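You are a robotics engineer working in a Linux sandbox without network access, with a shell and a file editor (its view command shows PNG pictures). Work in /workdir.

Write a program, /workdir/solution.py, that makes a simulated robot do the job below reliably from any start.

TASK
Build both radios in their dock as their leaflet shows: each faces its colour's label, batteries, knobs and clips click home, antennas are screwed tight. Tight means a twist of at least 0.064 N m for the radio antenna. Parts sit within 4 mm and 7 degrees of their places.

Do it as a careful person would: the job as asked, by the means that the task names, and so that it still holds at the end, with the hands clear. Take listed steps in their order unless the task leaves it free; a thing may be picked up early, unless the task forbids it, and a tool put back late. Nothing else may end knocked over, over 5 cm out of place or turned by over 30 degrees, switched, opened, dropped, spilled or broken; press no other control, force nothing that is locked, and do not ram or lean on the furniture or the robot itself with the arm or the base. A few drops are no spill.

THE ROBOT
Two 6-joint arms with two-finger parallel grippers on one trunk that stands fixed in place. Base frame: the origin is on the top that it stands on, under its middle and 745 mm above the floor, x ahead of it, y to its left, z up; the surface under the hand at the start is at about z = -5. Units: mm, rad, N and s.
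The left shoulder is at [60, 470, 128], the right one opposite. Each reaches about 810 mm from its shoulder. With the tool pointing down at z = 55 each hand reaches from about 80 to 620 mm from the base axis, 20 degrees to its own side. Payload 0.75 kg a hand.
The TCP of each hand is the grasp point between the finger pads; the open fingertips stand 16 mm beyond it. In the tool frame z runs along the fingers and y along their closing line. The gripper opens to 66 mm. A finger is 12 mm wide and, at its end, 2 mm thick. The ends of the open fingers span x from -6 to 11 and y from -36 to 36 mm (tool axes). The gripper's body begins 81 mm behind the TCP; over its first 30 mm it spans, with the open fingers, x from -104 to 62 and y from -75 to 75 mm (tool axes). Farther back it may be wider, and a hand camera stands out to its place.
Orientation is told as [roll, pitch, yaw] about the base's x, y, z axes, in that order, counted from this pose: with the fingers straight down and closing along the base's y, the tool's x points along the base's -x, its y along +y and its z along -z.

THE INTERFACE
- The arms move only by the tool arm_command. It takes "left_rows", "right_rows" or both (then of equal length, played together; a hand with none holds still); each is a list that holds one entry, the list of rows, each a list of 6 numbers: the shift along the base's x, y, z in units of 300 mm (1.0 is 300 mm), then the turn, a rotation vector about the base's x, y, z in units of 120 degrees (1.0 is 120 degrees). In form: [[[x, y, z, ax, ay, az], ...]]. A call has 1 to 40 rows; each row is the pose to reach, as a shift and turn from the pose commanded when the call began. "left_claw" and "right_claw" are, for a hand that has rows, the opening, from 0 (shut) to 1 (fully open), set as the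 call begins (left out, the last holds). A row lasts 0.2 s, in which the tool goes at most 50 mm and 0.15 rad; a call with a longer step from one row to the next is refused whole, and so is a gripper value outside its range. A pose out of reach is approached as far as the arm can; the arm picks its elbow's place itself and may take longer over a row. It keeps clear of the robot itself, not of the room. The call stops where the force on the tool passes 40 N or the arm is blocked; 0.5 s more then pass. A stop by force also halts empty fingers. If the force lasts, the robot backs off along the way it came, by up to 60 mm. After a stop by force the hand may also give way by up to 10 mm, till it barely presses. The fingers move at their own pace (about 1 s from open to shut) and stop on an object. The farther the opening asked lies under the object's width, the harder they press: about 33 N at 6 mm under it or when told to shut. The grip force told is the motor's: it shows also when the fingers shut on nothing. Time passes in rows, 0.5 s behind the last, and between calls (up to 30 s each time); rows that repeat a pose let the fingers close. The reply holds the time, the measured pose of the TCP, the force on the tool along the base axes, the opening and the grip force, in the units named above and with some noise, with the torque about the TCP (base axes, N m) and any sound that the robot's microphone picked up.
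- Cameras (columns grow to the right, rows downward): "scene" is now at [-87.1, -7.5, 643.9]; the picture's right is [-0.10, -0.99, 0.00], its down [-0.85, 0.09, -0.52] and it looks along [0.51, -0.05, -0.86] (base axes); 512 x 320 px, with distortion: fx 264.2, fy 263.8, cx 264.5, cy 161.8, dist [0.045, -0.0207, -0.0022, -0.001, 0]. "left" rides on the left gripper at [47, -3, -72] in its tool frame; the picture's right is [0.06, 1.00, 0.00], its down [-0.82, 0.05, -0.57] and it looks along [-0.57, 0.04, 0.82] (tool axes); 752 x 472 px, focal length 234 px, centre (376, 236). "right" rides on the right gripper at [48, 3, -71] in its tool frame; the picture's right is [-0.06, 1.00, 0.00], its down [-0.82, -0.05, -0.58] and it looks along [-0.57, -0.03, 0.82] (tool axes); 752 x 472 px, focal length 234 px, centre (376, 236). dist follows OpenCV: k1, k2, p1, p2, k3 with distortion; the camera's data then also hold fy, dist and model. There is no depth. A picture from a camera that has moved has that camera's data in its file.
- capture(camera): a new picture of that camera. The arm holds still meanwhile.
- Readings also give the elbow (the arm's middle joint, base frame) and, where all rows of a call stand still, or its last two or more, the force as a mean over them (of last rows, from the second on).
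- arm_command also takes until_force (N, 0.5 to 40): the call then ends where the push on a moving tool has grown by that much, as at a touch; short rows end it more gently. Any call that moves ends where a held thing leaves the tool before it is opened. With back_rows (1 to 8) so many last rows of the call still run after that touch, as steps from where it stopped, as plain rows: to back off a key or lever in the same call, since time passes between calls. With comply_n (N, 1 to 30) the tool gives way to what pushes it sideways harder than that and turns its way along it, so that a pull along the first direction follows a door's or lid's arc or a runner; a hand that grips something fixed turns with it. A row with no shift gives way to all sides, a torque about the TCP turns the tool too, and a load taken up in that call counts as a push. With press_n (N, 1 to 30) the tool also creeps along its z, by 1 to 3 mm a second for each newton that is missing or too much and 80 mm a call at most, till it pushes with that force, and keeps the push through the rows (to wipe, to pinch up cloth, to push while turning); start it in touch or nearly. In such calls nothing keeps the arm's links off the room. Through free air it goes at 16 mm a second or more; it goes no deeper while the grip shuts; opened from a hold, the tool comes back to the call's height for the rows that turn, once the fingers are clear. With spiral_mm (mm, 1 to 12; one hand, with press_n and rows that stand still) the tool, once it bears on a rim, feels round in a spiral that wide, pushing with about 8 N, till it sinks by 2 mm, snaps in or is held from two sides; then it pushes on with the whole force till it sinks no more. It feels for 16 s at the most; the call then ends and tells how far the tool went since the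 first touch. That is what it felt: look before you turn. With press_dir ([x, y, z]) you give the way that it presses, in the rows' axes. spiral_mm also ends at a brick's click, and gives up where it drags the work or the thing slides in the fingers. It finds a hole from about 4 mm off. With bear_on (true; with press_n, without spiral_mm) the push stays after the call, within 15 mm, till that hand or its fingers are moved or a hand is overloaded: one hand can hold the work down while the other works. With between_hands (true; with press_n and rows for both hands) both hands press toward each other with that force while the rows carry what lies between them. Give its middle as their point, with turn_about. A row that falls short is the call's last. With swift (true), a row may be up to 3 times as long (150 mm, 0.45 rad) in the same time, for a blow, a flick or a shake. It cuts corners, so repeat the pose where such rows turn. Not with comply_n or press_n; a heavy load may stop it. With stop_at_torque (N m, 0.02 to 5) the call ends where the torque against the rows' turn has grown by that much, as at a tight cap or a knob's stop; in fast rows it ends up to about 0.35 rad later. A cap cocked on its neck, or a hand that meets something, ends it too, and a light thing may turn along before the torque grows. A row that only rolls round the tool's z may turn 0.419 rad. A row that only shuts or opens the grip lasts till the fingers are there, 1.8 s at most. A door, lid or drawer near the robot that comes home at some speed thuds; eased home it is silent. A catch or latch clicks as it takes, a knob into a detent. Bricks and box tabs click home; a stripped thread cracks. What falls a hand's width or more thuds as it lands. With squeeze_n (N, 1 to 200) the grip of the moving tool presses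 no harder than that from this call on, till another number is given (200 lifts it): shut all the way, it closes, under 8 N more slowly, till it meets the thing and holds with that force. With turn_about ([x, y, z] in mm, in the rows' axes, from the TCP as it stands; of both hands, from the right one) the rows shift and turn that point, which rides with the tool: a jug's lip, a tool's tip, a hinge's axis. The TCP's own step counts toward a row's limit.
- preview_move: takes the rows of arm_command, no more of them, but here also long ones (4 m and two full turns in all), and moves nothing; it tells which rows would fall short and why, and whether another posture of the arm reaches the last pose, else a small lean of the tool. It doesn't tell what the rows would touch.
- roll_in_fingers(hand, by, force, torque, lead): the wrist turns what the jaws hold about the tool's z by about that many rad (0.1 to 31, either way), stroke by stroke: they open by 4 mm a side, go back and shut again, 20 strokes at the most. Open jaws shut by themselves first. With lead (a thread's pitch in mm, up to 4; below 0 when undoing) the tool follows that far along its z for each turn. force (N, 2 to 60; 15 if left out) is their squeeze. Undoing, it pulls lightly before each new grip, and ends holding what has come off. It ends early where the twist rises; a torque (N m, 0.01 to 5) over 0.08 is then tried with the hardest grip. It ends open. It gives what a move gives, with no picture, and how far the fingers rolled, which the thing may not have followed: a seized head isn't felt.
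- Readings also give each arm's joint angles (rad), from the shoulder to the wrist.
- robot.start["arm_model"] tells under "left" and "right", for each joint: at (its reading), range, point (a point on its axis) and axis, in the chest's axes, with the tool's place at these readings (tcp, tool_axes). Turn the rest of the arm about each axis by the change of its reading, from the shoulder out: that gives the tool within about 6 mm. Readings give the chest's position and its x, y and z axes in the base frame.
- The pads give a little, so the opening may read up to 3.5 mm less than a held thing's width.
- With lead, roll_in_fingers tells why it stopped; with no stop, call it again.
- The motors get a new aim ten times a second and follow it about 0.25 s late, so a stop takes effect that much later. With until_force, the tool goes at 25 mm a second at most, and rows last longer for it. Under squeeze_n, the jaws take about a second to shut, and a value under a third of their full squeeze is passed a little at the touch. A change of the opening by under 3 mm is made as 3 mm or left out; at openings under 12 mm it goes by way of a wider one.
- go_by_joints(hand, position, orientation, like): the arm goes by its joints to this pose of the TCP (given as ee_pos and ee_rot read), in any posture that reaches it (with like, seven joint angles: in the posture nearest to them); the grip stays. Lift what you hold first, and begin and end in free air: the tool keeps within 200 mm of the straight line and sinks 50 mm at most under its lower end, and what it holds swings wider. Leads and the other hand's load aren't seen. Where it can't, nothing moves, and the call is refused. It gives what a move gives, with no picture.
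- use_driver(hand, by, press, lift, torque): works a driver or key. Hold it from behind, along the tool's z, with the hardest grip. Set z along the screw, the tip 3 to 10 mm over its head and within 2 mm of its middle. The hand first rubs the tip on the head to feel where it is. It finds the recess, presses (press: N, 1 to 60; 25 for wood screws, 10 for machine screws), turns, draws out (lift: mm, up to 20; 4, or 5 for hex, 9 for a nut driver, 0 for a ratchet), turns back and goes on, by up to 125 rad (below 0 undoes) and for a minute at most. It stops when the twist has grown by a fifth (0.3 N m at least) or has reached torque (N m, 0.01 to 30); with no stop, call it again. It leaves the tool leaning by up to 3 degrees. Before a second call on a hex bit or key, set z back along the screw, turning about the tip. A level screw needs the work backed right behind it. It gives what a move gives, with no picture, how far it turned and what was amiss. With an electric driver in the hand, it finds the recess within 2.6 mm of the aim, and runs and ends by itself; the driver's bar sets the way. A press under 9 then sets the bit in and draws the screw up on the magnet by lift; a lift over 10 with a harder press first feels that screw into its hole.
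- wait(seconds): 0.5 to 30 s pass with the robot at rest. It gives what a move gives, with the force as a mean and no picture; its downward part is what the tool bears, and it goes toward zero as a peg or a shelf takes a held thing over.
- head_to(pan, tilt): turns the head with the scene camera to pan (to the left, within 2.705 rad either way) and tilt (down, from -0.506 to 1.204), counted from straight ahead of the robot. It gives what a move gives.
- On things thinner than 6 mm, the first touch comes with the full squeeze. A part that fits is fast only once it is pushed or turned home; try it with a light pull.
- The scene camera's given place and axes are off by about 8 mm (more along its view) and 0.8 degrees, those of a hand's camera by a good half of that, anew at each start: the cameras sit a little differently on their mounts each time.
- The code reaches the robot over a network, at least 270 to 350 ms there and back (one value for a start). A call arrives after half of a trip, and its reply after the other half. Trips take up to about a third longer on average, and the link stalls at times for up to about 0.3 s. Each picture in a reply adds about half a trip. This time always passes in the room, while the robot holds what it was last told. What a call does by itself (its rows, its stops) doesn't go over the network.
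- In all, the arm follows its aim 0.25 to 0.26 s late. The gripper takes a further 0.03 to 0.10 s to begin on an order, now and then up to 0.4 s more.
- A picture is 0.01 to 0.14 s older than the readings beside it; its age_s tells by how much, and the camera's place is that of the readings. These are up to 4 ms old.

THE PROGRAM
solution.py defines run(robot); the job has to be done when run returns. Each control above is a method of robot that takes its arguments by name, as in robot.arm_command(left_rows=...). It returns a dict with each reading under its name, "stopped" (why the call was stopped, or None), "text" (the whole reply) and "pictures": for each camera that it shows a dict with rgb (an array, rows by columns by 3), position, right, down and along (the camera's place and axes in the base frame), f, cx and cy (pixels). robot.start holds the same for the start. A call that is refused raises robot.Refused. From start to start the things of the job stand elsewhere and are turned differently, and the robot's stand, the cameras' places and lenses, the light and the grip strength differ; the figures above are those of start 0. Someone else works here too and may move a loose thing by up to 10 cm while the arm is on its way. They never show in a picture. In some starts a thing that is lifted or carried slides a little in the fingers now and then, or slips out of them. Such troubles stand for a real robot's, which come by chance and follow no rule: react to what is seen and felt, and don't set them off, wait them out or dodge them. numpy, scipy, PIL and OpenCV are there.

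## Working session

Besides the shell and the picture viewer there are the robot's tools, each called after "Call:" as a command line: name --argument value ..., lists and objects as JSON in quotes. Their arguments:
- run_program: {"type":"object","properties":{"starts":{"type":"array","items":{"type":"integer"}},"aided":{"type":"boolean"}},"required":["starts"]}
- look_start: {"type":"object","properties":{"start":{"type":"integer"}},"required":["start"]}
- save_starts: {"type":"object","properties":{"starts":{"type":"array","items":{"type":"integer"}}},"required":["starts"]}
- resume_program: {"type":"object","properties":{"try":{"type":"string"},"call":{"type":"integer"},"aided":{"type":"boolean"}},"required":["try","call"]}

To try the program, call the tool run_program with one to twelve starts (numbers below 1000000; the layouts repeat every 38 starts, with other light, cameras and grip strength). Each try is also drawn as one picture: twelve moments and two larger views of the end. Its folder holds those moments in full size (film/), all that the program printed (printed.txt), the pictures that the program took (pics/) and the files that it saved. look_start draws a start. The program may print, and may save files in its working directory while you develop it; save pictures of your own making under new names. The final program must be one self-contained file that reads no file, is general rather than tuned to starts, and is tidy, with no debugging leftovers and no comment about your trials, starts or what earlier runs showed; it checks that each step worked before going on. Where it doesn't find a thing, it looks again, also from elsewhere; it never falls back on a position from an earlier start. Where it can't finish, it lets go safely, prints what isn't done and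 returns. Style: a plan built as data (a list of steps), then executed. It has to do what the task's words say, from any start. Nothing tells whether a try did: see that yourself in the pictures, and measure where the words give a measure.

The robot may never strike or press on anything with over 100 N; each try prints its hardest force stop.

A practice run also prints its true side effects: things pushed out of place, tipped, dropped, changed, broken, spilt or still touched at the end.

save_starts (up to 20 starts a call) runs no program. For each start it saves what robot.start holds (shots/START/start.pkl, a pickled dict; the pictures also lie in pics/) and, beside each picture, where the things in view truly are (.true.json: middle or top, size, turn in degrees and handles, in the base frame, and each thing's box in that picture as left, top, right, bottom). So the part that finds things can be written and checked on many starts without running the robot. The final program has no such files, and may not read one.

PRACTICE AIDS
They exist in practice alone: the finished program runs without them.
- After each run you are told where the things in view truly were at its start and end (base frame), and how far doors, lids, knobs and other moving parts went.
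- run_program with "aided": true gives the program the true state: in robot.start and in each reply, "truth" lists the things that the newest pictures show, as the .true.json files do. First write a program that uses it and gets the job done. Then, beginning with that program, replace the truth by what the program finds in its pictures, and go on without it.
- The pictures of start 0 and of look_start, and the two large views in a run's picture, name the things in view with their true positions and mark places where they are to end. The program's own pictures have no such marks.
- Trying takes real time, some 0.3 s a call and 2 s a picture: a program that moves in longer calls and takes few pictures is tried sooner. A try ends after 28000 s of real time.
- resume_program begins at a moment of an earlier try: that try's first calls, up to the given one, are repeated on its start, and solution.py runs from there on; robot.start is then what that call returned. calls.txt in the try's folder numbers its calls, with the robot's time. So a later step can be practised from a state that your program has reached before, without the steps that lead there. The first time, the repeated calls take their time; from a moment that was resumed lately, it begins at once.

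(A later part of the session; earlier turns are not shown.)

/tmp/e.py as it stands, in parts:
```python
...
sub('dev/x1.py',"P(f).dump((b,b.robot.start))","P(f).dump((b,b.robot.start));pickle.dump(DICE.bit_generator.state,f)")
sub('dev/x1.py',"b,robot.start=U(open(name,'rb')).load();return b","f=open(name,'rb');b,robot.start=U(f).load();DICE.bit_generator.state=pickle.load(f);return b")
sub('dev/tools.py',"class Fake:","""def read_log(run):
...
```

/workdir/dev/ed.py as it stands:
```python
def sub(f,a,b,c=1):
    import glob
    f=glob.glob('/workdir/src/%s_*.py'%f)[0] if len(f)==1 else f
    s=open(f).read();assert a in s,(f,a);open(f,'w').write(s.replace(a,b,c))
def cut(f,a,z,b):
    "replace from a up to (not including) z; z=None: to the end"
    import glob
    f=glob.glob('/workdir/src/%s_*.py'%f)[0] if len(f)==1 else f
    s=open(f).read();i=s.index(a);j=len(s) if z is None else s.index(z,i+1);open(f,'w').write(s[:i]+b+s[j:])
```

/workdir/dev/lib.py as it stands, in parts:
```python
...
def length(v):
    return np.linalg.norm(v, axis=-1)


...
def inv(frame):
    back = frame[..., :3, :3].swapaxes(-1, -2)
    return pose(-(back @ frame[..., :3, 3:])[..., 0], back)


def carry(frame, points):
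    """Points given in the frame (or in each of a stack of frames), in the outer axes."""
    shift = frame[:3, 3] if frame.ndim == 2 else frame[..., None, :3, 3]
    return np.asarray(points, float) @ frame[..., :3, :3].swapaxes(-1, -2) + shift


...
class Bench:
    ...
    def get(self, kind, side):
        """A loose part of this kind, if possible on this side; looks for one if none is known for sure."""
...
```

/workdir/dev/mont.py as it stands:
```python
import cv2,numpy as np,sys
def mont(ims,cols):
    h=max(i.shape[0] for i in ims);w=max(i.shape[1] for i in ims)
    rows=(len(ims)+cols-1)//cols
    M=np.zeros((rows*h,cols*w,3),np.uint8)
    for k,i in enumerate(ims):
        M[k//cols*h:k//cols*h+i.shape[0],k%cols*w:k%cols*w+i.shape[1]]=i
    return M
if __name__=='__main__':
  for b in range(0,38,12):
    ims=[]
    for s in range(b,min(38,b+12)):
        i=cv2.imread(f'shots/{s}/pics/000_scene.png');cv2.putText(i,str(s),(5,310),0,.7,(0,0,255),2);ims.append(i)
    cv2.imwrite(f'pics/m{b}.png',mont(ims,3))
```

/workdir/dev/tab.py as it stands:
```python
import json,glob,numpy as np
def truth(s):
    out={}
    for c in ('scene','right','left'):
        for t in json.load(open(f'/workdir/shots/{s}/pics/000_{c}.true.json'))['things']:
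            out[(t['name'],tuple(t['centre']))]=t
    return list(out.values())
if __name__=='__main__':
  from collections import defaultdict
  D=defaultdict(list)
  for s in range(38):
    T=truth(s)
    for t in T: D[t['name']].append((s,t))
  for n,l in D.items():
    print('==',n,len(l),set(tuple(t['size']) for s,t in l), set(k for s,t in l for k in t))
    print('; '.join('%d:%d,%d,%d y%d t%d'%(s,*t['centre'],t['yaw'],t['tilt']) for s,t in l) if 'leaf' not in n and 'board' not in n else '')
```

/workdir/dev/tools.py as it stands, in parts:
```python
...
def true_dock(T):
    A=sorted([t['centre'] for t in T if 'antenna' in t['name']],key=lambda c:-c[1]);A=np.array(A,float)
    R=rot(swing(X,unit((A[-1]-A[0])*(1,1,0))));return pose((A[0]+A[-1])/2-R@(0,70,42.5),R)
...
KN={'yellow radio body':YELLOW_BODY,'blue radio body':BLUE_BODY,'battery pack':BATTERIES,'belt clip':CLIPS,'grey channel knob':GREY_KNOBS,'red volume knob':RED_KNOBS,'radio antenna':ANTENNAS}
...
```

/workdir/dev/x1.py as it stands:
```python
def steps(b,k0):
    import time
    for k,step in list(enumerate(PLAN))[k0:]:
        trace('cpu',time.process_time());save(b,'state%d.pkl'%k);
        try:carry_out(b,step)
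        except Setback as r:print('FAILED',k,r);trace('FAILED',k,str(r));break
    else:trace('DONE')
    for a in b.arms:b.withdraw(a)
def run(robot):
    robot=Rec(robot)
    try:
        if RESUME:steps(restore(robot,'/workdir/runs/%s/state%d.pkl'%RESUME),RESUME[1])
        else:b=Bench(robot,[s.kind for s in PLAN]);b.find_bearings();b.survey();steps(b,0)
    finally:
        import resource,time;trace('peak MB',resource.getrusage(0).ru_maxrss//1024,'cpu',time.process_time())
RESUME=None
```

Call:
run_program --starts '[0,1,2,3,4,6,7,8]' --aided true

```text
start 0: the program ran to its end; ended at 1478 s after 652 calls; force stops 0; side effects: none; picture: runs/029_start0/film.png
truly, at the start (base frame, mm): yellow radio body middle [509.0, 18.0, 28.0], turned -131.0 degrees; blue radio body middle [236.0, -388.0, 20.0], turned 40.0 degrees; battery pack middle [382.0, 341.0, 13.0], turned -39.0 degrees; grey channel knob middle [355.0, 296.0, 12.0], turned -119.0 degrees; red volume knob middle [395.0, 406.0, 14.0], turned -73.0 degrees; belt clip middle [443.0, 135.0, 3.0], turned 90.0 degrees; radio antenna middle [431.0, 381.0, 48.0], turned -97.0 degrees; battery pack middle [303.0, -319.0, 13.0], turned 174.0 degrees; grey channel knob middle [144.0, 16.0, 2.0], turned 150.0 degrees; red volume knob middle [409.0, -229.0, 14.0], turned -160.0 degrees; belt clip middle [269.0, -213.0, 9.0], turned 86.0 degrees; radio antenna middle [347.0, -304.0, 48.0], turned -97.0 degrees; twin radio dock middle [320.0, 47.0, 26.0], turned -97.0 degrees; white parts board middle [330.0, 46.0, 31.0], turned -97.0 degrees; radio leaflet middle [593.0, -239.0, 128.0], turned -96.0 degrees; sauce pump leaflet middle [659.0, 232.0, 128.0], turned -97.0 degrees
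truly, at the end (base frame, mm): yellow radio body middle [326.0, 97.0, 84.0], turned -98.0 degrees; blue radio body middle [313.0, -2.0, 84.0], turned -97.0 degrees; battery pack middle [337.0, 95.0, 90.0], turned -98.0 degrees; grey channel knob middle [317.0, 97.0, 146.0], turned 127.0 degrees; red volume knob middle [314.0, 79.0, 144.0], turned -130.0 degrees; belt clip middle [339.0, 95.0, 109.0], turned -98.0 degrees; radio antenna middle [320.0, 117.0, 178.0], turned -158.0 degrees; battery pack middle [325.0, -3.0, 90.0], turned -97.0 degrees; grey channel knob middle [304.0, -1.0, 146.0], turned -24.0 degrees; red volume knob middle [302.0, -20.0, 144.0], turned -26.0 degrees; belt clip middle [326.0, -3.0, 109.0], turned -98.0 degrees; radio antenna middle [307.0, 18.0, 178.0], turned 159.0 degrees

start 1: the program ran to its end; ended at 2502 s after 798 calls; force stops 0; side effects: none; picture: runs/029_start1/film.png
truly, at the start (base frame, mm): yellow radio body middle [455.0, 127.0, 15.0], turned 10.0 degrees; blue radio body middle [289.0, -199.0, 64.0], turned 93.0 degrees; battery pack middle [178.0, 62.0, 13.0], turned 43.0 degrees; grey channel knob middle [414.0, 394.0, 12.0], turned 7.0 degrees; red volume knob middle [361.0, -55.0, 14.0], turned -117.0 degrees; belt clip middle [262.0, 424.0, 4.0], turned 74.0 degrees; radio antenna middle [365.0, 371.0, 48.0], turned -92.0 degrees; battery pack middle [169.0, -231.0, 13.0], turned 60.0 degrees; grey channel knob middle [440.0, -191.0, 2.0], turned -179.0 degrees; red volume knob middle [384.0, -284.0, 14.0], turned 28.0 degrees; belt clip middle [168.0, -361.0, 3.0], turned 88.0 degrees; radio antenna middle [336.0, -318.0, 48.0], turned -92.0 degrees; twin radio dock middle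 [281.0, 30.0, 26.0], turned -92.0 degrees; white parts board middle [291.0, 29.0, 31.0], turned -92.0 degrees; sauce pump leaflet middle [608.0, 241.0, 128.0], turned -92.0 degrees; radio leaflet middle [548.0, -243.0, 128.0], turned -85.0 degrees
truly, at the end (base frame, mm): yellow radio body middle [282.0, 81.0, 84.0], turned -93.0 degrees; blue radio body middle [278.0, -21.0, 84.0], turned -92.0 degrees; battery pack middle [506.0, -51.0, 6.0], turned 12.0 degrees; grey channel knob middle [414.0, 394.0, 13.0], turned 5.0 degrees; red volume knob middle [361.0, -55.0, 14.0], turned -117.0 degrees; belt clip middle [262.0, 425.0, 4.0], turned 75.0 degrees; radio antenna middle [366.0, 371.0, 48.0], turned -92.0 degrees; battery pack middle [293.0, 80.0, 90.0], turned -93.0 degrees; grey channel knob middle [440.0, -191.0, 2.0], turned -179.0 degrees; red volume knob middle [384.0, -284.0, 14.0], turned 28.0 degrees; belt clip middle [168.0, -366.0, -1.0], turned 80.0 degrees; radio antenna middle [336.0, -318.0, 48.0], turned -92.0 degrees; radio leaflet middle [548.0, -243.0, 128.0], turned -85.0 degrees
FAILED 3 no battery was found

start 2: the program ran to its end; ended at 1249 s after 542 calls; force stops 0; side effects: none; picture: runs/029_start2/film.png
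truly, at the start (base frame, mm): yellow radio body middle [289.0, 203.0, 61.0], turned -27.0 degrees; blue radio body middle [155.0, -353.0, 61.0], turned 8.0 degrees; battery pack middle [215.0, 166.0, 10.0], turned 59.0 degrees; grey channel knob middle [345.0, 349.0, 9.0], turned 141.0 degrees; red volume knob middle [191.0, 296.0, 1.0], turned 44.0 degrees; belt clip middle [315.0, 276.0, 6.0], turned 90.0 degrees; radio antenna middle [382.0, 318.0, 45.0], turned -95.0 degrees; battery pack middle [240.0, -175.0, 10.0], turned -31.0 degrees; grey channel knob middle [196.0, -29.0, 9.0], turned -127.0 degrees; red volume knob middle [373.0, -319.0, 11.0], turned -33.0 degrees; belt clip middle [404.0, -183.0, 4.0], turned 159.0 degrees; radio antenna middle [322.0, -370.0, 45.0], turned -95.0 degrees; radio leaflet middle [558.0, -287.0, 125.0], turned -93.0 degrees; sauce pump leaflet middle [614.0, 177.0, 125.0], turned -95.0 degrees
truly, at the end (base frame, mm): yellow radio body middle [286.0, 30.0, 81.0], turned -97.0 degrees; blue radio body middle [278.0, -69.0, 81.0], turned -97.0 degrees; battery pack middle [298.0, 29.0, 87.0], turned -97.0 degrees; grey channel knob middle [277.0, 30.0, 143.0], turned -150.0 degrees; red volume knob middle [275.0, 12.0, 141.0], turned 131.0 degrees; belt clip middle [299.0, 28.0, 106.0], turned -97.0 degrees; radio antenna middle [280.0, 50.0, 175.0], turned -22.0 degrees; battery pack middle [289.0, -71.0, 87.0], turned -98.0 degrees; grey channel knob middle [269.0, -69.0, 143.0], turned 77.0 degrees; red volume knob middle [266.0, -88.0, 141.0], turned -123.0 degrees; belt clip middle [291.0, -71.0, 106.0], turned -98.0 degrees; radio antenna middle [271.0, -49.0, 175.0], turned -142.0 degrees; radio leaflet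 middle [576.0, -290.0, 125.0], turned -97.0 degrees

start 3: the program ran to its end; ended at 1557 s after 668 calls; force stops 0; side effects: none; picture: runs/029_start3/film.png
truly, at the start (base frame, mm): yellow radio body middle [398.0, 21.0, 60.0], turned -173.0 degrees; blue radio body middle [203.0, -301.0, 60.0], turned -109.0 degrees; battery pack middle [424.0, 170.0, 7.0], turned 8.0 degrees; grey channel knob middle [232.0, 468.0, -1.0], turned 50.0 degrees; red volume knob middle [213.0, 19.0, 10.0], turned -58.0 degrees; belt clip middle [312.0, 450.0, -1.0], turned 146.0 degrees; radio antenna middle [350.0, 419.0, 44.0], turned -88.0 degrees; battery pack middle [278.0, -315.0, 8.0], turned -163.0 degrees; grey channel knob middle [315.0, -253.0, 8.0], turned -163.0 degrees; red volume knob middle [284.0, -187.0, 10.0], turned -77.0 degrees; belt clip middle [356.0, -161.0, 15.0], turned -155.0 degrees; radio antenna middle [369.0, -271.0, 44.0], turned -88.0 degrees; radio leaflet middle [583.0, -147.0, 124.0], turned -85.0 degrees; sauce pump leaflet middle [597.0, 306.0, 124.0], turned -88.0 degrees
truly, at the end (base frame, mm): yellow radio body middle [288.0, 122.0, 80.0], turned -90.0 degrees; blue radio body middle [290.0, 21.0, 80.0], turned -89.0 degrees; battery pack middle [298.0, 122.0, 86.0], turned -90.0 degrees; grey channel knob middle [281.0, 20.0, 143.0], turned 45.0 degrees; red volume knob middle [279.0, 102.0, 140.0], turned -165.0 degrees; belt clip middle [301.0, 122.0, 105.0], turned -90.0 degrees; radio antenna middle [279.0, 141.0, 174.0], turned -166.0 degrees; battery pack middle [300.0, 22.0, 86.0], turned -89.0 degrees; grey channel knob middle [279.0, 121.0, 143.0], turned -4.0 degrees; red volume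 knob middle [281.0, 2.0, 140.0], turned 42.0 degrees; belt clip middle [303.0, 22.0, 105.0], turned -88.0 degrees; radio antenna middle [281.0, 40.0, 174.0], turned -44.0 degrees; sauce pump leaflet middle [597.0, 306.0, 124.0], turned -88.0 degrees

start 4: the program ran to its end; ended at 1179 s after 516 calls; force stops 0; side effects: none; picture: runs/029_start4/film.png
truly, at the start (base frame, mm): yellow radio body middle [248.0, 362.0, 67.0], turned -161.0 degrees; blue radio body middle [158.0, -188.0, 67.0], turned 90.0 degrees; battery pack middle [259.0, 235.0, 16.0], turned 98.0 degrees; grey channel knob middle [331.0, 248.0, 16.0], turned 162.0 degrees; red volume knob middle [430.0, 290.0, 17.0], turned -135.0 degrees; belt clip middle [212.0, 297.0, 6.0], turned -86.0 degrees; radio antenna middle [388.0, 328.0, 51.0], turned -96.0 degrees; battery pack middle [162.0, -353.0, 16.0], turned -139.0 degrees; grey channel knob middle [151.0, -40.0, 6.0], turned -176.0 degrees; red volume knob middle [233.0, -132.0, 17.0], turned -122.0 degrees; belt clip middle [345.0, -221.0, 12.0], turned 112.0 degrees; radio antenna middle [320.0, -359.0, 51.0], turned -96.0 degrees; radio leaflet middle [534.0, -320.0, 131.0], turned -104.0 degrees
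truly, at the end (base frame, mm): yellow radio body middle [289.0, 41.0, 87.0], turned -98.0 degrees; blue radio body middle [279.0, -58.0, 87.0], turned -98.0 degrees; battery pack middle [299.0, 40.0, 93.0], turned -98.0 degrees; grey channel knob middle [280.0, 42.0, 150.0], turned -121.0 degrees; red volume knob middle [278.0, 23.0, 148.0], turned -138.0 degrees; belt clip middle [302.0, 40.0, 112.0], turned -98.0 degrees; radio antenna middle [283.0, 61.0, 181.0], turned -97.0 degrees; battery pack middle [290.0, -60.0, 93.0], turned -98.0 degrees; grey channel knob middle [270.0, -58.0, 150.0], turned 19.0 degrees; red volume knob middle [268.0, -76.0, 147.0], turned -120.0 degrees; belt clip middle [292.0, -60.0, 112.0], turned -98.0 degrees; radio antenna middle [273.0, -38.0, 181.0], turned 112.0 degrees; radio leaflet middle [534.0, -320.0, 131.0], turned -104.0 degrees

start 6: the program ran to its end; ended at 1401 s after 641 calls; force stops 0; side effects: none; picture: runs/029_start6/film.png
truly, at the start (base frame, mm): yellow radio body middle [189.0, 225.0, 68.0], turned -26.0 degrees; blue radio body middle [482.0, -258.0, 19.0], turned 6.0 degrees; battery pack middle [378.0, 359.0, 17.0], turned -38.0 degrees; grey channel knob middle [219.0, 369.0, 16.0], turned 173.0 degrees; red volume knob middle [279.0, 181.0, 17.0], turned -107.0 degrees; belt clip middle [418.0, 126.0, 6.0], turned 139.0 degrees; radio antenna middle [332.0, 367.0, 51.0], turned -85.0 degrees; battery pack middle [441.0, -43.0, 15.0], turned 90.0 degrees; grey channel knob middle [317.0, -338.0, 16.0], turned 162.0 degrees; red volume knob middle [292.0, -151.0, 17.0], turned -35.0 degrees; belt clip middle [239.0, -282.0, 12.0], turned -82.0 degrees; radio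 antenna middle [398.0, -320.0, 51.0], turned -85.0 degrees; sauce pump leaflet middle [586.0, 271.0, 131.0], turned -85.0 degrees; radio leaflet middle [619.0, -205.0, 131.0], turned -87.0 degrees; twin radio dock middle [295.0, 17.0, 30.0], turned -85.0 degrees; white parts board middle [305.0, 18.0, 35.0], turned -85.0 degrees
truly, at the end (base frame, mm): yellow radio body middle [290.0, 66.0, 88.0], turned -87.0 degrees; blue radio body middle [299.0, -33.0, 88.0], turned -86.0 degrees; battery pack middle [301.0, 67.0, 94.0], turned -86.0 degrees; grey channel knob middle [281.0, 65.0, 150.0], turned -48.0 degrees; red volume knob middle [283.0, 46.0, 147.0], turned 117.0 degrees; belt clip middle [303.0, 67.0, 112.0], turned -86.0 degrees; radio antenna middle [280.0, 85.0, 181.0], turned -101.0 degrees; battery pack middle [310.0, -32.0, 94.0], turned -86.0 degrees; grey channel knob middle [291.0, -35.0, 150.0], turned -156.0 degrees; red volume knob middle [292.0, -53.0, 147.0], turned -125.0 degrees; belt clip middle [313.0, -32.0, 112.0], turned -85.0 degrees; radio antenna middle [289.0, -15.0, 181.0], turned -55.0 degrees; sauce pump leaflet middle [586.0, 271.0, 131.0], turned -85.0 degrees

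start 7: the program ran to its end; ended at 1617 s after 736 calls; force stops 0; side effects: none; picture: runs/029_start7/film.png
truly, at the start (base frame, mm): yellow radio body middle [385.0, 282.0, 12.0], turned -76.0 degrees; blue radio body middle [453.0, 40.0, 14.0], turned 126.0 degrees; battery pack middle [162.0, 164.0, 12.0], turned -153.0 degrees; grey channel knob middle [434.0, -86.0, 1.0], turned 31.0 degrees; red volume knob middle [109.0, 171.0, 12.0], turned -122.0 degrees; belt clip middle [98.0, 216.0, 7.0], turned 176.0 degrees; radio antenna middle [243.0, 353.0, 46.0], turned -76.0 degrees; battery pack middle [201.0, -166.0, 12.0], turned -123.0 degrees; grey channel knob middle [251.0, -206.0, 11.0], turned 2.0 degrees; red volume knob middle [450.0, -143.0, 1.0], turned 106.0 degrees; belt clip middle [278.0, -355.0, 7.0], turned 31.0 degrees; radio antenna middle [416.0, -315.0, 46.0], turned -76.0 degrees; twin radio dock middle [262.0, 1.0, 25.0], turned -76.0 degrees; white parts board middle [271.0, 4.0, 30.0], turned -76.0 degrees; sauce pump leaflet middle [529.0, 309.0, 126.0], turned -72.0 degrees; radio leaflet middle [612.0, -163.0, 126.0], turned -72.0 degrees
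truly, at the end (base frame, mm): yellow radio body middle [249.0, 50.0, 83.0], turned -78.0 degrees; blue radio body middle [274.0, -47.0, 83.0], turned -77.0 degrees; battery pack middle [259.0, 52.0, 89.0], turned -77.0 degrees; grey channel knob middle [265.0, -50.0, 145.0], turned -9.0 degrees; red volume knob middle [244.0, 29.0, 142.0], turned -109.0 degrees; belt clip middle [262.0, 53.0, 107.0], turned -79.0 degrees; radio antenna middle [236.0, 67.0, 176.0], turned 27.0 degrees; battery pack middle [284.0, -45.0, 89.0], turned -77.0 degrees; grey channel knob middle [241.0, 47.0, 145.0], turned 129.0 degrees; red volume knob middle [269.0, -68.0, 142.0], turned 149.0 degrees; belt clip middle [287.0, -44.0, 107.0], turned -78.0 degrees; radio antenna middle [261.0, -30.0, 176.0], turned -152.0 degrees; sauce pump leaflet middle [529.0, 309.0, 126.0], turned -72.0 degrees

start 8: the program ran to its end; ended at 1371 s after 608 calls; force stops 0; side effects: none; picture: runs/029_start8/film.png
truly, at the start (base frame, mm): yellow radio body middle [423.0, -69.0, 59.0], turned -127.0 degrees; blue radio body middle [236.0, -212.0, 59.0], turned -28.0 degrees; battery pack middle [224.0, 309.0, 8.0], turned -124.0 degrees; grey channel knob middle [261.0, 354.0, 7.0], turned -102.0 degrees; red volume knob middle [371.0, 283.0, 9.0], turned -42.0 degrees; belt clip middle [240.0, 176.0, 2.0], turned 98.0 degrees; radio antenna middle [410.0, 360.0, 43.0], turned -93.0 degrees; battery pack middle [304.0, -168.0, 8.0], turned 83.0 degrees; grey channel knob middle [206.0, -140.0, 7.0], turned -112.0 degrees; red volume knob middle [232.0, -278.0, 9.0], turned -17.0 degrees; belt clip middle [422.0, -193.0, -2.0], turned 78.0 degrees; radio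 antenna middle [371.0, -329.0, 43.0], turned -93.0 degrees; twin radio dock middle [321.0, 20.0, 21.0], turned -93.0 degrees; white parts board middle [331.0, 19.0, 26.0], turned -93.0 degrees; sauce pump leaflet middle [647.0, 227.0, 123.0], turned -93.0 degrees; radio leaflet middle [585.0, -258.0, 123.0], turned -92.0 degrees
truly, at the end (base frame, mm): yellow radio body middle [323.0, 69.0, 79.0], turned -94.0 degrees; blue radio body middle [317.0, -31.0, 79.0], turned -93.0 degrees; battery pack middle [333.0, 69.0, 85.0], turned -94.0 degrees; grey channel knob middle [314.0, 69.0, 141.0], turned -61.0 degrees; red volume knob middle [313.0, 51.0, 139.0], turned 19.0 degrees; belt clip middle [336.0, 68.0, 104.0], turned -95.0 degrees; radio antenna middle [315.0, 89.0, 173.0], turned 102.0 degrees; battery pack middle [328.0, -31.0, 85.0], turned -93.0 degrees; grey channel knob middle [308.0, -31.0, 141.0], turned -127.0 degrees; red volume knob middle [307.0, -50.0, 139.0], turned 119.0 degrees; belt clip middle [330.0, -31.0, 104.0], turned -93.0 degrees; radio antenna middle [309.0, -11.0, 173.0], turned 148.0 degrees; radio leaflet middle [585.0, -258.0, 123.0], turned -92.0 degrees
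```

```bash
cd /workdir && sed -i "s/^sub('dev\/x1.py',\"P(f)/sub('dev\/x_aid.py',\"P(f)/; s/^sub('dev\/x1.py',\"b,robot/sub('dev\/x_aid.py',\"b,robot/; 3,5d" /tmp/e.py && python /tmp/e.py; sed -i 's/DICE.bit_generator.state=pickle.load(f);return b/DICE.bit_generator.state=pickle.load(f) if f.peek(1) else DICE.bit_generator.state;return b/' dev/x_aid.py; for r in runs/029_*; do echo "--- $r"; grep -E '^!!|peak|twists|FAILED|DONE|\[[0-9]+ ' $r/trace.txt | grep -v -E 'heard: snap$|torque grew' | cut -c1-150; done
```

```text
--- runs/029_start0
!! the grey knob lies the other way round
  twists (14.6 9.6 11.6)
  twists (14.6 17.7 7.2)
DONE
peak MB 400 cpu 126.07
--- runs/029_start1
  [61 arm_command] stopped in row 5 (left hand): the held thing left the tool; the commanded pose is now the measured one
!! the left arm was stopped in row 5 (left hand): the held thing left the tool; the commanded pose is now the measured one
  [171 arm_command] stopped in row 25 (left hand): the held thing left the tool; the commanded pose is now the measured one
!! the left arm was stopped in row 25 (left hand): the held thing left the tool; the commanded pose is now the measured one
  [250 arm_command] heard: thud | stopped in row 22 (left hand): the held thing left the tool; the commanded pose is now the measured one
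!! the left arm was stopped in row 22 (left hand): the held thing left the tool; the commanded pose is now the measured one
!! no battery was found
!! no battery was found
!! no battery was found
!! no battery was found
FAILED 3 no battery was found
peak MB 424 cpu 183.35
--- runs/029_start2
  twists (16.4 20.5 15.7)
  twists (18.3 19.9 22.6)
DONE
peak MB 402 cpu 115.6
--- runs/029_start3
  [210 arm_command] heard: thud | stopped in row 9 (left hand): the held thing left the tool; the commanded pose is now the measured one
!! the left arm was stopped in row 9 (left hand): the held thing left the tool; the commanded pose is now the measured one
!! the grey knob is not where it was
  twists (12.5 14.9 16.6)
  twists (8.5 14.7 15.7)
DONE
peak MB 438 cpu 147.53
--- runs/029_start4
  [302 arm_command] heard: pop
  twists (16.9 14.9 15.8)
  twists (10.4 16.2 21.8)
DONE
peak MB 378 cpu 93.83
--- runs/029_start6
!! the fingers did not get to the clip
  twists (4.1 6.1 -1.1)
  twists (14 14.8 12)
  twists (8.4 14.7 12.7)
DONE
peak MB 413 cpu 168.46
--- runs/029_start7
!! the battery did not click home
  twists (15.7 18.7 15.4)
  twists (11.1 13.2 11)
DONE
peak MB 434 cpu 130.47
--- runs/029_start8
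!! the grey knob lies the other way round
  twists (15.6 11.8 15.8)
  twists (13.1 18.9 19)
DONE
peak MB 409 cpu 114.29
```

```bash
cd /workdir && grep -v -E 'saved|^cpu' runs/029_start1/trace.txt | sed -n '13,110p' | cut -c1-170
```

```text
  found grey knob (-106.9 215.5 -3.4) 0.68/0.59 tilt 90 hole -0.09 err 280.6
     rejected grey knob (-370.2 118.6 6.1) 0.66/0.84 tilt 92 hole -0.12 err 0.8
     rejected grey knob (-73.7 214.1 -0.8) 0.65/0.63 tilt 88 hole -0.05 err 290.8
     rejected grey knob (67.7 170 -2.2) 0.61/0.67 tilt 88 hole -0.11 err 145.9
  found yellow body (-105.2 169.9 9.8) 0.70/0.79 tilt 90 err 0.6
== yellow body -1 left 29.05 (-175.1 -70.2 -1.1) (0 0 1) lean [30, 60] (56, 66.0, 2.0)
  #55 yellow body 0.88 true (-162.4 157.6 9.4) err (-1 -0.5 0.4) tilt 90/90
  confirm 0.93 162.39 
  gripped 55.6 (0.4 0 -1.1 0.1 0.1 0)
  [61 arm_command] stopped in row 5 (left hand): the held thing left the tool; the commanded pose is now the measured one
! the left arm was stopped in row 5 (left hand): the held thing left the tool; the commanded pose is now the measured one
!! the left arm was stopped in row 5 (left hand): the held thing left the tool; the commanded pose is now the measured one
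  found yellow body (-104.2 172 10.1) 0.79/0.90 tilt 90 err 0.7
== yellow body -1 left 29.03 (-175.1 -70.2 -1.1) (0 0 1) lean [30, 60] (56, 66.0, 2.0)
  #78 yellow body 0.83 true (-161.5 159.3 9.5) err (-0.2 -0.4 0.6) tilt 90/90
  confirm 0.93 158.08 
  gripped 55.6 (-0.9 0 -0.6 0 -0.4 0)
  #86 yellow body 0.94 moved (0 -0.1 0.6 0.6 -0.3 0.4) true (-174.7 -65.7 44.5) err (-0.1 -1.6 1.1) tilt 1/1
  parked (-1 -1 1.8 -0.7 -0.2 0.6) (-0.8 -3.1 18.8)
== yellow body -1 left 5.42 last (0 0 1) lean [0, 0] (22, 34, 0.0)
  #96 yellow body 0.94 true (-175.9 -70.4 -0.5) err (-0.4 -0.1 -0.5) tilt 0/0
  confirm 0.7 94.25 
  gripped 21.4 (0.6 0 1 0.1 0.1 0)
  #103 yellow body 0.89 moved (0.4 -0.2 -3.2 0.4 -0.2 -0.3) true (-48.9 -0.1 68.5) err (-0.3 0.5 1.6) tilt 1/1
  #105 yellow body 0.88 moved (0.1 0.1 -0.2 0.1 -0.1 0.2) true (-51.3 -0.3 46.5) err (0.1 0.6 2.4) tilt 1/1
trim 4 (-0.2 -0.2 -0.1) (-0.2 -0.2 0.1)
  entered (-0.7 -0.1 14.8) (0.5 -0.2 1.1)
  lowered (0 0 1.8 -0.2 0.3 0.1) (-0.2 -0.2 12.1)
  #115 yellow body 0.85 true (-50.4 0.2 19.5) err (0.8 -0.5 0.5) tilt 0/0
  found blue body (227.9 17.8 59.5) 0.57/0.84 tilt 0 err 1.0
== blue body 1 right 6.12 last (0 0 1) lean [0, 0] (22, 34, 0.0)
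  #124 blue body 0.94 true (227.9 18.3 -0.5) err (0 -0.3 1) tilt 0/0
  confirm 0.65 105.43 
  gripped 21.4 (0.6 0 -0.2 0 0.3 0)
  #131 blue body 0.93 moved (0.2 0.1 6.2 -0.2 -0.3 0) true (51.6 0.9 58.5) err (0.2 -0.8 1.2) tilt 1/1
  #133 blue body 0.90 moved (0 0.1 0 -0.2 -0.1 0) true (48.3 1.4 46.5) err (0.6 -0.8 1.3) tilt 0/0
  entered (0.5 -0.8 13.9) (2.1 6.2 0.8)
  lowered (0.4 -1.6 0.9 -0.1 -0.3 0) (1.8 2.8 9.7)
  #140 blue body 0.88 true (50.5 -0.7 19.5) err (-0.1 0.5 0.5) tilt 0/1
== battery -1 left 52.72 (-258.8 9.5 7.4) (0.9 -0.5 0) lean [16, 15] (48, 60, 2.0)
  #143 battery 0.94 true (-55.6 -131.6 7) err (0.7 0.2 0.9) tilt 90/89
  confirm 0.83 183.2 
  gripped 47.2 (0 0 -1.2 0.2 0 0)
  #151 battery 0.96 moved (-0.1 -0.2 -0.9 -0.2 0.8 -0.1) true (-257 9.6 54) err (-0.5 -0.5 1.3) tilt 90/91
  parked (-1.9 -0.5 1.9 0 0.1 -0.2) (-4.2 3.8 16.9)
== battery -1 left 32.42 (-175 -69.9 -0.6) (0 0 1) lean [15, 75] (48, 60, 1.5)
  #161 battery 0.91 true (-259.1 10.6 8) err (-0.9 -1.1 0.3) tilt 90/91
  confirm 0.94 197.08 
  gripped 47.2 (-1 0 0.8 -0.6 -0.2 0)
  [171 arm_command] stopped in row 25 (left hand): the held thing left the tool; the commanded pose is now the measured one
! the left arm was stopped in row 25 (left hand): the held thing left the tool; the commanded pose is now the measured one
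!! the left arm was stopped in row 25 (left hand): the held thing left the tool; the commanded pose is now the measured one
== battery -1 right 48.22 (225 -69.9 -0.6) (0 0 1) lean [14, 75] (48, 60, 2.0)
  #177 battery 1.00 true (247 -135.2 7.2) err (0.4 -0.2 0.6) tilt 90/90
  confirm 0.89 210.76 
  gripped 47.2 (0.2 0 -0.9 -0.3 0.6 0)
  #187 battery 0.91 moved (-0.2 0 0 -0.2 -0.1 0.8) true (224 -77.6 33.5) err (0 -0.6 -0.2) tilt 2/1
  parked (1.9 -0.1 0.4 0.1 0 -0.1) (-2 -6.6 13)
== battery -1 right 27.23 (40.1 -165.1 -10.6) (0 0 1) lean [0, 0] (48, 60, 0.0)
  #194 battery 1.00 true (227.5 -68.8 -0.5) err (-0.1 -0.6 0) tilt 0/0
  confirm 0.84 76.06 
  gripped 47.2 (-0.5 0 -2.1 0 0.1 0)
  #201 battery 1.00 moved (0.2 0 -0.7 0 -0.1 -0.4) true (35.3 -160.2 22.5) err (0.7 -0.5 -0.4) tilt 0/0
  parked (1.6 -1.1 -0.1 0 -0.1 -0.1) (-0.8 -1.2 6.1)
== battery -1 left 12.76 last (0 0 1) lean [0, 0] (48, 60, 0.5)
  #210 battery 0.96 true (41.7 -166.3 -10.5) err (0.2 -0.5 0) tilt 0/1
  confirm 0.84 71.42 
  gripped 47.2 (0 0 -0.1 0.1 -0.1 0)
  #220 battery 0.97 moved (0.2 -0.1 -1.5 0 -0.4 0.2) true (-49.5 18.8 127.5) err (-0.3 0.3 1.3) tilt 1/1
  #220 yellow body 0.84 true (-50.5 0.2 19.5) err (0.7 -0.3 0.5) tilt 0/0
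  #222 battery 0.99 moved (0.1 -0.1 -0.1 -0.1 -0.2 0) true (-49.1 9.6 111.5) err (0.4 0.5 0.6) tilt 0/0
  #222 yellow body 0.95 true (-50.6 0.2 19.5) err (1.1 -0.5 0.5) tilt 0/0
  entered (-0.5 -0.2 48.4) (4.2 -8.1 0.6)
  lowered (-2.4 0.2 11.6 0.7 -0.8 -0.3) (0.1 2.2 14.9)
  pressed 12  (-2.3 1.3 5.1 0.6 -0.6 -0.2) (1.7 -1.7 11)
  [227 arm_command] heard: snap
  pressed 20 snap (-1.9 1.1 0.7 0.6 -0.1 -0.2) (1.6 -3.8 18.4)
  #231 battery 0.92 true (-50.6 10.5 45.5) err (0.5 -1.3 0.5) tilt 0/1
  found battery (-274 -18 8.7) 0.90/0.99 tilt 90 err 1.5
== battery 1 left 41.65 (150.1 -49.9 -0.6) (0 0 1) lean [15, 75] (48, 54, 3.0)
  #243 battery 0.96 true (-258.6 -52.9 7.4) err (0.3 -0.9 1.2) tilt 90/90
  confirm 0.92 193.04 
  gripped 47.2 (-0.5 0 -0.3 0.3 0.1 0)
  [250 arm_command] heard: thud | stopped in row 22 (left hand): the held thing left the tool; the commanded pose is now the measured one
! the left arm was stopped in row 22 (left hand): the held thing left the tool; the commanded pose is now the measured one
!! the left arm was stopped in row 22 (left hand): the held thing left the tool; the commanded pose is now the measured one
!! no battery was found
!! no battery was found
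!! no battery was found
!! no battery was found
FAILED 3 no battery was found
peak MB 424 cpu 183.35
```

View /workdir/runs/029_start1/film.png

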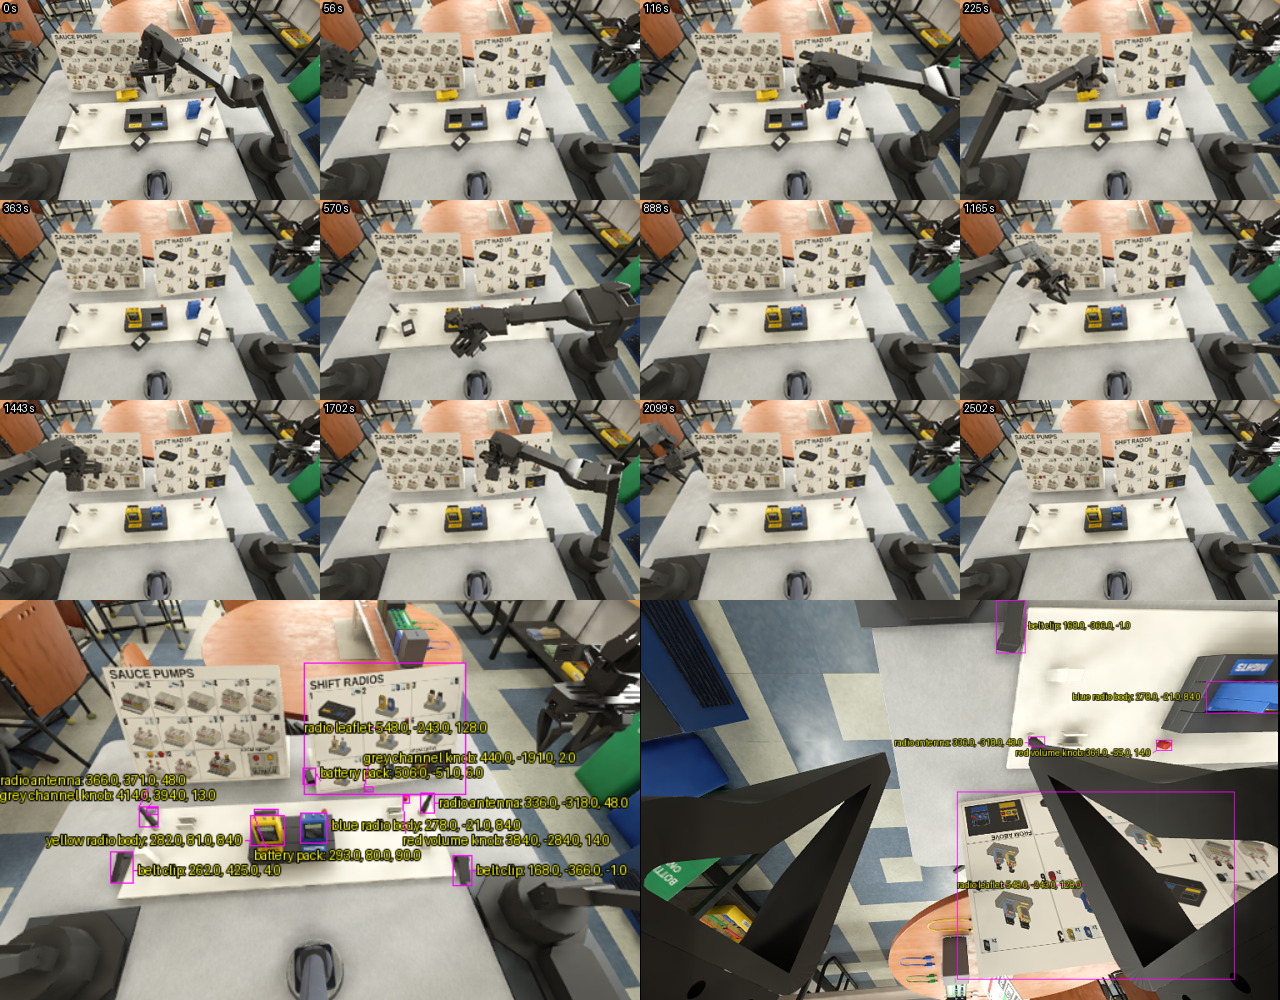

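```bash
cd /workdir && grep -B6 -A8 'left the tool' runs/029_start3/trace.txt | grep -v '^!' | cut -c1-170 | head -24; cat > dev/t_slip.py <<'E'
from tools import *
for run in sys.argv[1:]:
    L=read_log(run);D=true_dock([t for n,kw,o in L[:60] for t in o.get('truth') or []])
    for i,(n,kw,o) in enumerate(L):
        if 'left the tool' in str(o.get('stopped')):
            h='left' if 'left_rows' in kw else 'right';R=np.array(kw[h+'_rows'][0]);p=[x[2] for x in L[:i] if x[0]=='arm_command'][-1]
            P=carry(inv(D),np.array(p[h+'_ee_pos'])+R[:,:3]*300);k=int(o['stopped'].split()[3])
            print(run,i,'row',k,'of',len(R),'dt %.1f'%(o['time_s']-p['time_s']),'t',o['time_s'],'at',carry(inv(D),o[h+'_ee_pos']).round(),'gap',o[h+'_finger_gap'],p[h+'_finger_force']);print(P[::3].round().astype(int).tolist())
E
python dev/t_slip.py 029_start1 029_start3 025_start2; grep -h 'moved' runs/029*/trace.txt | awk -F'[()]' '{split($2,a," "); d=sqrt(a[1]^2+a[3]^2); if(d>2.5||a[5]^2>25)print FILENAME,$1,$2}' | wc -l; for r in runs/029*; do grep -h 'moved' $r/trace.txt | awk -F'[()]' '{split($2,a," "); d=sqrt(a[1]^2+a[3]^2); if(d>2.8||a[5]^2>36)printf "%s(%s %s %s) ",$1,a[1],a[3],a[5]}'; echo $r; done
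```

```text
  parked (-0.6 -0.5 0.6 0.2 0 -0.4) (0.6 0 3.5)
== grey knob -1 left 29.14 (-175 -70 -0.4) (0 0 1) lean [30, 60] (14.8, 26.8, 1.5)
  #200 grey knob 1.00 true (-234.8 -5.7 7.5) err (-0.3 0.6 -0.2) tilt 90/90
  confirm 0.96 34.91 0.0
trim 4 (0.6 0.2 -0.1) (0 -0.6 -0.6)
  gripped 13.3 (-0.4 0 -0.2 -0.3 -0.6 0)
  [210 arm_command] heard: thud | stopped in row 9 (left hand): the held thing left the tool; the commanded pose is now the measured one
  found grey knob (326.3 16 7.9) 0.86/0.94 tilt 87 hole 0.32 err 1.6
     rejected grey knob (326.1 16 7.7) 0.85/0.93 tilt 88 hole 0.29 err 1.4
     rejected grey knob (326.4 16.1 7.8) 0.83/0.95 tilt 91 hole 0.30 err 1.5
== grey knob -1 right 36.13 (0 -200 -10.4) (0 0 1) lean [55, 38] (14.8, 20.8, 5.0)
  #223 grey knob 0.78 true (336.3 19.4 7) err (0.7 -0.5 1.4) tilt 90/93
  confirm 0.55 24.9 -0.96
029_start1 61 row 5 of 5 dt 2.5 t 224.7 at [-144.  164.   56.] gap 0.0 32.8
[[-144, 163, 29], [-145, 162, 53]]
029_start1 171 row 25 of 33 dt 6.4 t 495.1 at [-195.  -72.  151.] gap 0.0 32.5
[[-202, -25, 81], [-209, -35, 111], [-215, -44, 109], [-218, -50, 110], [-219, -55, 113], [-217, -59, 119], [-212, -64, 126], [-205, -69, 135], [-196, -76, 144], [-186, -85, 154], [-183, -87, 96]]
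029_start1 250 row 22 of 36 dt 5.7 t 680.2 at [-49. 105. 293.] gap 0.0 32.8
[[-288, 20, 82], [-302, 51, 176], [-306, 76, 192], [-288, 109, 198], [-247, 136, 217], [-183, 146, 245], [-103, 129, 272], [-20, 81, 292], [49, 10, 300], [100, -60, 288], [124, -56, 191], [130, -56, 106]]
029_start3 210 row 9 of 31 dt 2.5 t 499.4 at [-202.  -19.  169.] gap 0.0 32.8
[[-209, -11, 83], [-215, -14, 182], [-210, -19, 172], [-201, -25, 153], [-193, -31, 135], [-185, -39, 118], [-178, -48, 101], [-171, -59, 84], [-165, -70, 68], [-161, -83, 52], [-160, -86, 49]]
025_start2 151 row 20 of 31 dt 5.3 t 393.2 at [190. -63.  92.] gap 0.0 24.9
[[176, -21, 78], [184, -31, 104], [189, -41, 94], [193, -50, 88], [194, -57, 84], [195, -63, 83], [194, -67, 83], [192, -67, 85], [189, -65, 88], [187, -60, 92], [187, -59, 93]]
17
  #74 yellow body 0.58 moved (-6.7 14.2 -4.2)   #88 yellow body 0.92 moved (0.3 -2.8 -0.1) runs/029_start0
  #103 yellow body 0.89 moved (0.4 -3.2 -0.2)   #131 blue body 0.93 moved (0.2 6.2 -0.3) runs/029_start1
  #115 battery 1.00 moved (0.6 4.7 -1.7)   #257 grey knob 1.00 moved (-0.3 3.4 -0.1) runs/029_start2
  #59 yellow body 0.85 moved (0 5.3 -0.5) runs/029_start3
runs/029_start4
  #520 antenna 0.83 moved (0.3 3.7 -2.1) runs/029_start6
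  #203 battery 0.93 moved (1 4.4 -1.7) runs/029_start7
  #200 battery 0.94 moved (-0.1 -4.1 -0.4) runs/029_start8
```

```bash
cd /workdir && cat > dev/t_mv.py <<'E'
from tools import *
# tells when things that are not held moved
for run in sys.argv[1:]:
    L=read_log(run);D=true_dock([t for n,kw,o in L[:60] for t in o.get('truth') or []]);last={}
    for i,(n,kw,o) in enumerate(L):
        for t in o.get('truth') or []:
            if t['name'] in KN:continue
            p=np.array(t['centre'])
            if t['name'] in last and length(last[t['name']][1]-p)>1.5:print(run,t['name'],last[t['name']][0],i,carry(inv(D),last[t['name']][1]).round(),carry(inv(D),p).round())
            last[t['name']]=i,p
E
python dev/t_mv.py $(cd runs; ls -d 029*); grep -B8 -A8 'did not get' runs/029_start6/trace.txt | grep -v -E 'saved|^cpu|^! '| cut -c1-150;echo; grep -B32 -A22 '!! the battery did not' runs/029_start7/trace.txt | grep -v -E 'saved|^cpu|^! '| cut -c1-150; echo;  grep -B8 -A8 'pop' runs/029_start4/trace.txt | grep -v -E 'saved|^cpu|^! '| cut -c1-150
```

```text
029_start2 radio leaflet 399 400 [242. 298. 122.] [243. 303. 122.]
029_start2 radio leaflet 401 402 [243. 303. 122.] [243. 308. 122.]
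029_start2 radio leaflet 402 403 [243. 308. 122.] [243. 310. 122.]
029_start2 radio leaflet 403 404 [243. 310. 122.] [244. 314. 122.]
029_start2 radio leaflet 404 405 [244. 314. 122.] [244. 316. 122.]
029_start7 radio leaflet 132 133 [249. 298. 122.] [273. 294. 122.]
  #436 clip 0.85 true (-49.9 12.2 69.5) err (0 0 -0.5) tilt 0/1
== clip 1 right 41.52 (325 -28 7) (0 0 1) lean [57, 15] (30, 42, 0.5)
  #439 clip 0.90 true (291.1 -52.2 -6.6) err (-0.3 -0.4 -0.5) tilt 72/73
  confirm 0.86 59.25 
trim 5 (0.6 9.2 -6.6) (0.8 0.2 0)
trim 5 (0 26.1 -17.3) (0.8 0.2 0)
!! the fingers did not get to the clip
== clip 1 right 41.57 (325 -28 7) (0 0 1) lean [58, 15] (30, 42, 0.5)
  #455 clip 0.92 true (291 -52.2 -6.5) err (-0.3 -0.4 -0.5) tilt 72/73
  confirm 0.84 56.47 
trim 5 (1.8 0 -0.5) (0.1 -0.4 -0.2)
trim 5 (0.5 -0.4 1.8) (-0.1 0.3 -0.1)
  gripped 28.8 (-1.1 0 -1.3 -0.1 0.2 0)
  #474 clip 1.00 moved (0.1 0 -0.2 -0.3 0.7 0.4) true (326.5 -18.6 42.5) err (-0.2 -0.2 0.7) tilt 0/0
  parked (0 -0.4 0.3 -0.4 -0.2 0.2) (2.2 -0.5 14)

== battery -1 left 35.51 (-275 -49.9 -0.6) (0 0 1) lean [15, 75] (48, 60, 2.0)
  #179 battery 1.00 true (-144.3 -47.5 8.4) err (1.3 -0.4 0.2) tilt 90/90
  confirm 0.9 207.34 
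  gripped 47.2 (1.1 0 -0.2 -0.1 0.2 0)
  #187 battery 0.96 moved (0.1 -0.1 0.3 -0.4 0.4 0.2) true (-275.4 -56.4 36.5) err (1 -2 -1) tilt 1/0
  parked (-1.2 -0.8 -0.2 0 0.1 0) (-2.5 1.3 13)
== battery -1 left 12.69 last (0 0 1) lean [0, 1] (48, 60, 0.5)
  #195 battery 0.91 true (-276.4 -47.7 0.5) err (-0.3 -0.9 -1) tilt 0/0
  confirm 0.74 68.17 
  gripped 47.2 (0.8 0 -1.4 -0.1 0 0)
  #203 battery 0.93 moved (1 0 4.4 0 -1.7 -0.1) true (-44.8 19.5 119.5) err (-0.1 0.3 0.5) tilt 2/2
  #203 yellow body 0.73 true (-49.7 0.1 20.5) err (0 0.7 -0.5) tilt 0/1
  #205 battery 0.99 moved (0 0 0 0.1 0.1 0) true (-49.5 11.3 112.5) err (-0.3 -0.4 0.5) tilt 0/1
  #205 yellow body 0.90 true (-49.7 0.1 20.5) err (0.1 0.8 -0.5) tilt 0/1
  entered (-0.8 0.3 53.5) (2.4 -4 1.1)
  lowered (-2.4 0.9 13.2 0.4 -1 -0.1) (0.3 0.4 16.5)
  pressed 12  (-2.1 1.5 7.6 1 -0.8 -0.2) (0.3 -3.1 11.6)
  pressed 20  (-2.2 2.5 0.3 1.6 0.2 -0.6) (-0.2 -2.7 11.4)
  pressed 28  (-2.6 4.4 0 2.6 0.4 -0.7) (1.2 -7.6 22.3)
  pressed 30  (-2.7 4.4 0 2.9 0.2 -0.7) (1 -5.3 24.1)
  pressed 30  (-2.3 5.7 -0.3 3 0.6 -0.9) (-1.5 -1.2 21.2)
  pressed 30  (-3.3 6 -0.2 2.8 0 -0.6) (3.5 -10.2 23.9)
  pressed 33  (-2.8 6 -0.2 3.1 0.3 -0.7) (-2.3 -3.5 22.4)
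trim 5 (0.1 0.1 1.1) (-0.2 1 -0.1)
  pressed 12  (0.1 2 0.5 0.9 0 -0.2) (-0.2 -0.7 14.3)
  pressed 20  (0.3 3.7 0.6 1.9 0 -0.4) (-0.3 -1.6 21.4)
  pressed 28  (0.2 7.7 1 3.1 0 -0.6) (2.6 -5.1 33)
  pressed 30  (0.2 10.3 1.2 3.8 0 -0.7) (4.6 -6.6 35.6)
  pressed 30  (-0.1 10.1 1.2 3.4 0.3 -0.6) (-3.4 3.7 24.7)
  pressed 30  (-0.5 10.1 1.1 3.5 -0.1 -0.5) (1.1 -3.7 30.8)
  pressed 33  (-0.7 11.8 1.2 3.6 0 -0.7) (-0.8 -1.6 28.7)
!! the battery did not click home
== battery -1 left 13.47 last (0 0 1) lean [4, 1] (48, 60, 0.5)
  #238 battery 0.98 true (-52.9 17.3 46.6) err (-0.7 1.9 -1) tilt 0/4
  confirm 0.89 30.19 
  gripped 47.2 (-0.1 0 -0.8 -0.5 0.2 0)
  #247 battery 0.93 moved (0.5 -0.1 -0.6 0.7 3.3 -0.2) true (-46.8 13.7 133.5) err (-0.1 -0.3 0.5) tilt 3/3
  #247 yellow body 0.73 true (-51.1 0.4 20.5) err (0.6 0.7 -0.5) tilt 0/0
  #249 battery 1.00 moved (0.1 0 -0.1 0.2 -0.1 0) true (-50.8 13.8 109.5) err (0.1 -0.5 0.9) tilt 0/1
  #249 yellow body 0.96 true (-51.1 0.1 20.5) err (0.5 0.4 -0.5) tilt 0/0
  entered (0.4 -0.2 49.3) (2.8 -5.7 0.2)
  lowered (-0.4 -0.6 12.2 0.3 -1.4 0) (-0.2 1.3 17)
  pressed 12  (0.5 0.5 5.8 0.3 -1.2 0.3) (0.1 -0.5 12.8)
  [255 arm_command] heard: snap
  pressed 20 snap (0.8 0.2 0.6 0.5 -0.6 0.1) (1 -2.1 17.5)
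  #259 battery 0.96 true (-49.6 9.7 46.5) err (-0.2 -0.4 -0.4) tilt 1/0
== battery 1 right 32.6 (59.9 -200.1 -10.6) (0 0 1) lean [15, 75] (48, 60, 1.5)
  #262 battery 1.00 true (174.5 -74 8.6) err (0.4 0 -0.3) tilt 90/90
  confirm 0.92 203.67 
  gripped 47.2 (-0.3 0 -1.4 0.1 0 0)
  #270 battery 0.97 moved (0 0 0.7 0 0.3 -0.2) true (67 -194.2 24.5) err (0.5 0.5 -1.8) tilt 1/1
  parked (0.9 0 -1.2 0.4 0 0.5) (-0.5 -3.9 10.3)

  #294 red knob 0.76 moved (-0.2 0 -0.3 0 -5.8 0) true (-31 -9.5 147) err (1.1 -0.2 -0.3) tilt 4/6
  #294 yellow body 0.81 true (-50.9 -1.3 19.5) err (0.2 0.2 0.5) tilt 0/0
  entered (0.7 -0.4 1.3) (5 -12 4.5)
  lowered (1.1 -0.2 1 0.2 -0.5 -0.5) (3.4 -7.2 10.7)
  pressed 12  (1.1 -0.5 0.9 -0.2 -0.8 -0.2) (-0.2 2.6 10.2)
  pressed 20  (1.1 -0.6 -0.8 -0.5 -0.6 0) (-2.6 6.2 18.2)
  [300 arm_command] heard: snap
  pressed 28 snap (2.1 -0.4 -2.8 -0.6 -0.8 -0.2) (-0.9 4 23.4)
  [302 arm_command] heard: pop
  #304 red knob 0.68 true (-30.8 -10.4 131) err (0.9 0.1 -1.1) tilt 0/1
== red knob 1 right 12.08 last (0 0 1) lean [5, 0] (14.2, 26.2, 0.0)
  #307 red knob 0.93 true (128.5 -38.5 0) err (0.4 0.4 -0.9) tilt 0/5
  confirm 0.69 25.89 -1.61
  gripped 13.3 (-0.4 0 -0.1 0.1 0.1 0)
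  #317 red knob 0.99 moved (0.2 0 -0.1 0 2.3 0) true (69.1 -7.5 165) err (0.8 -0.5 -0.7) tilt 4/2
```

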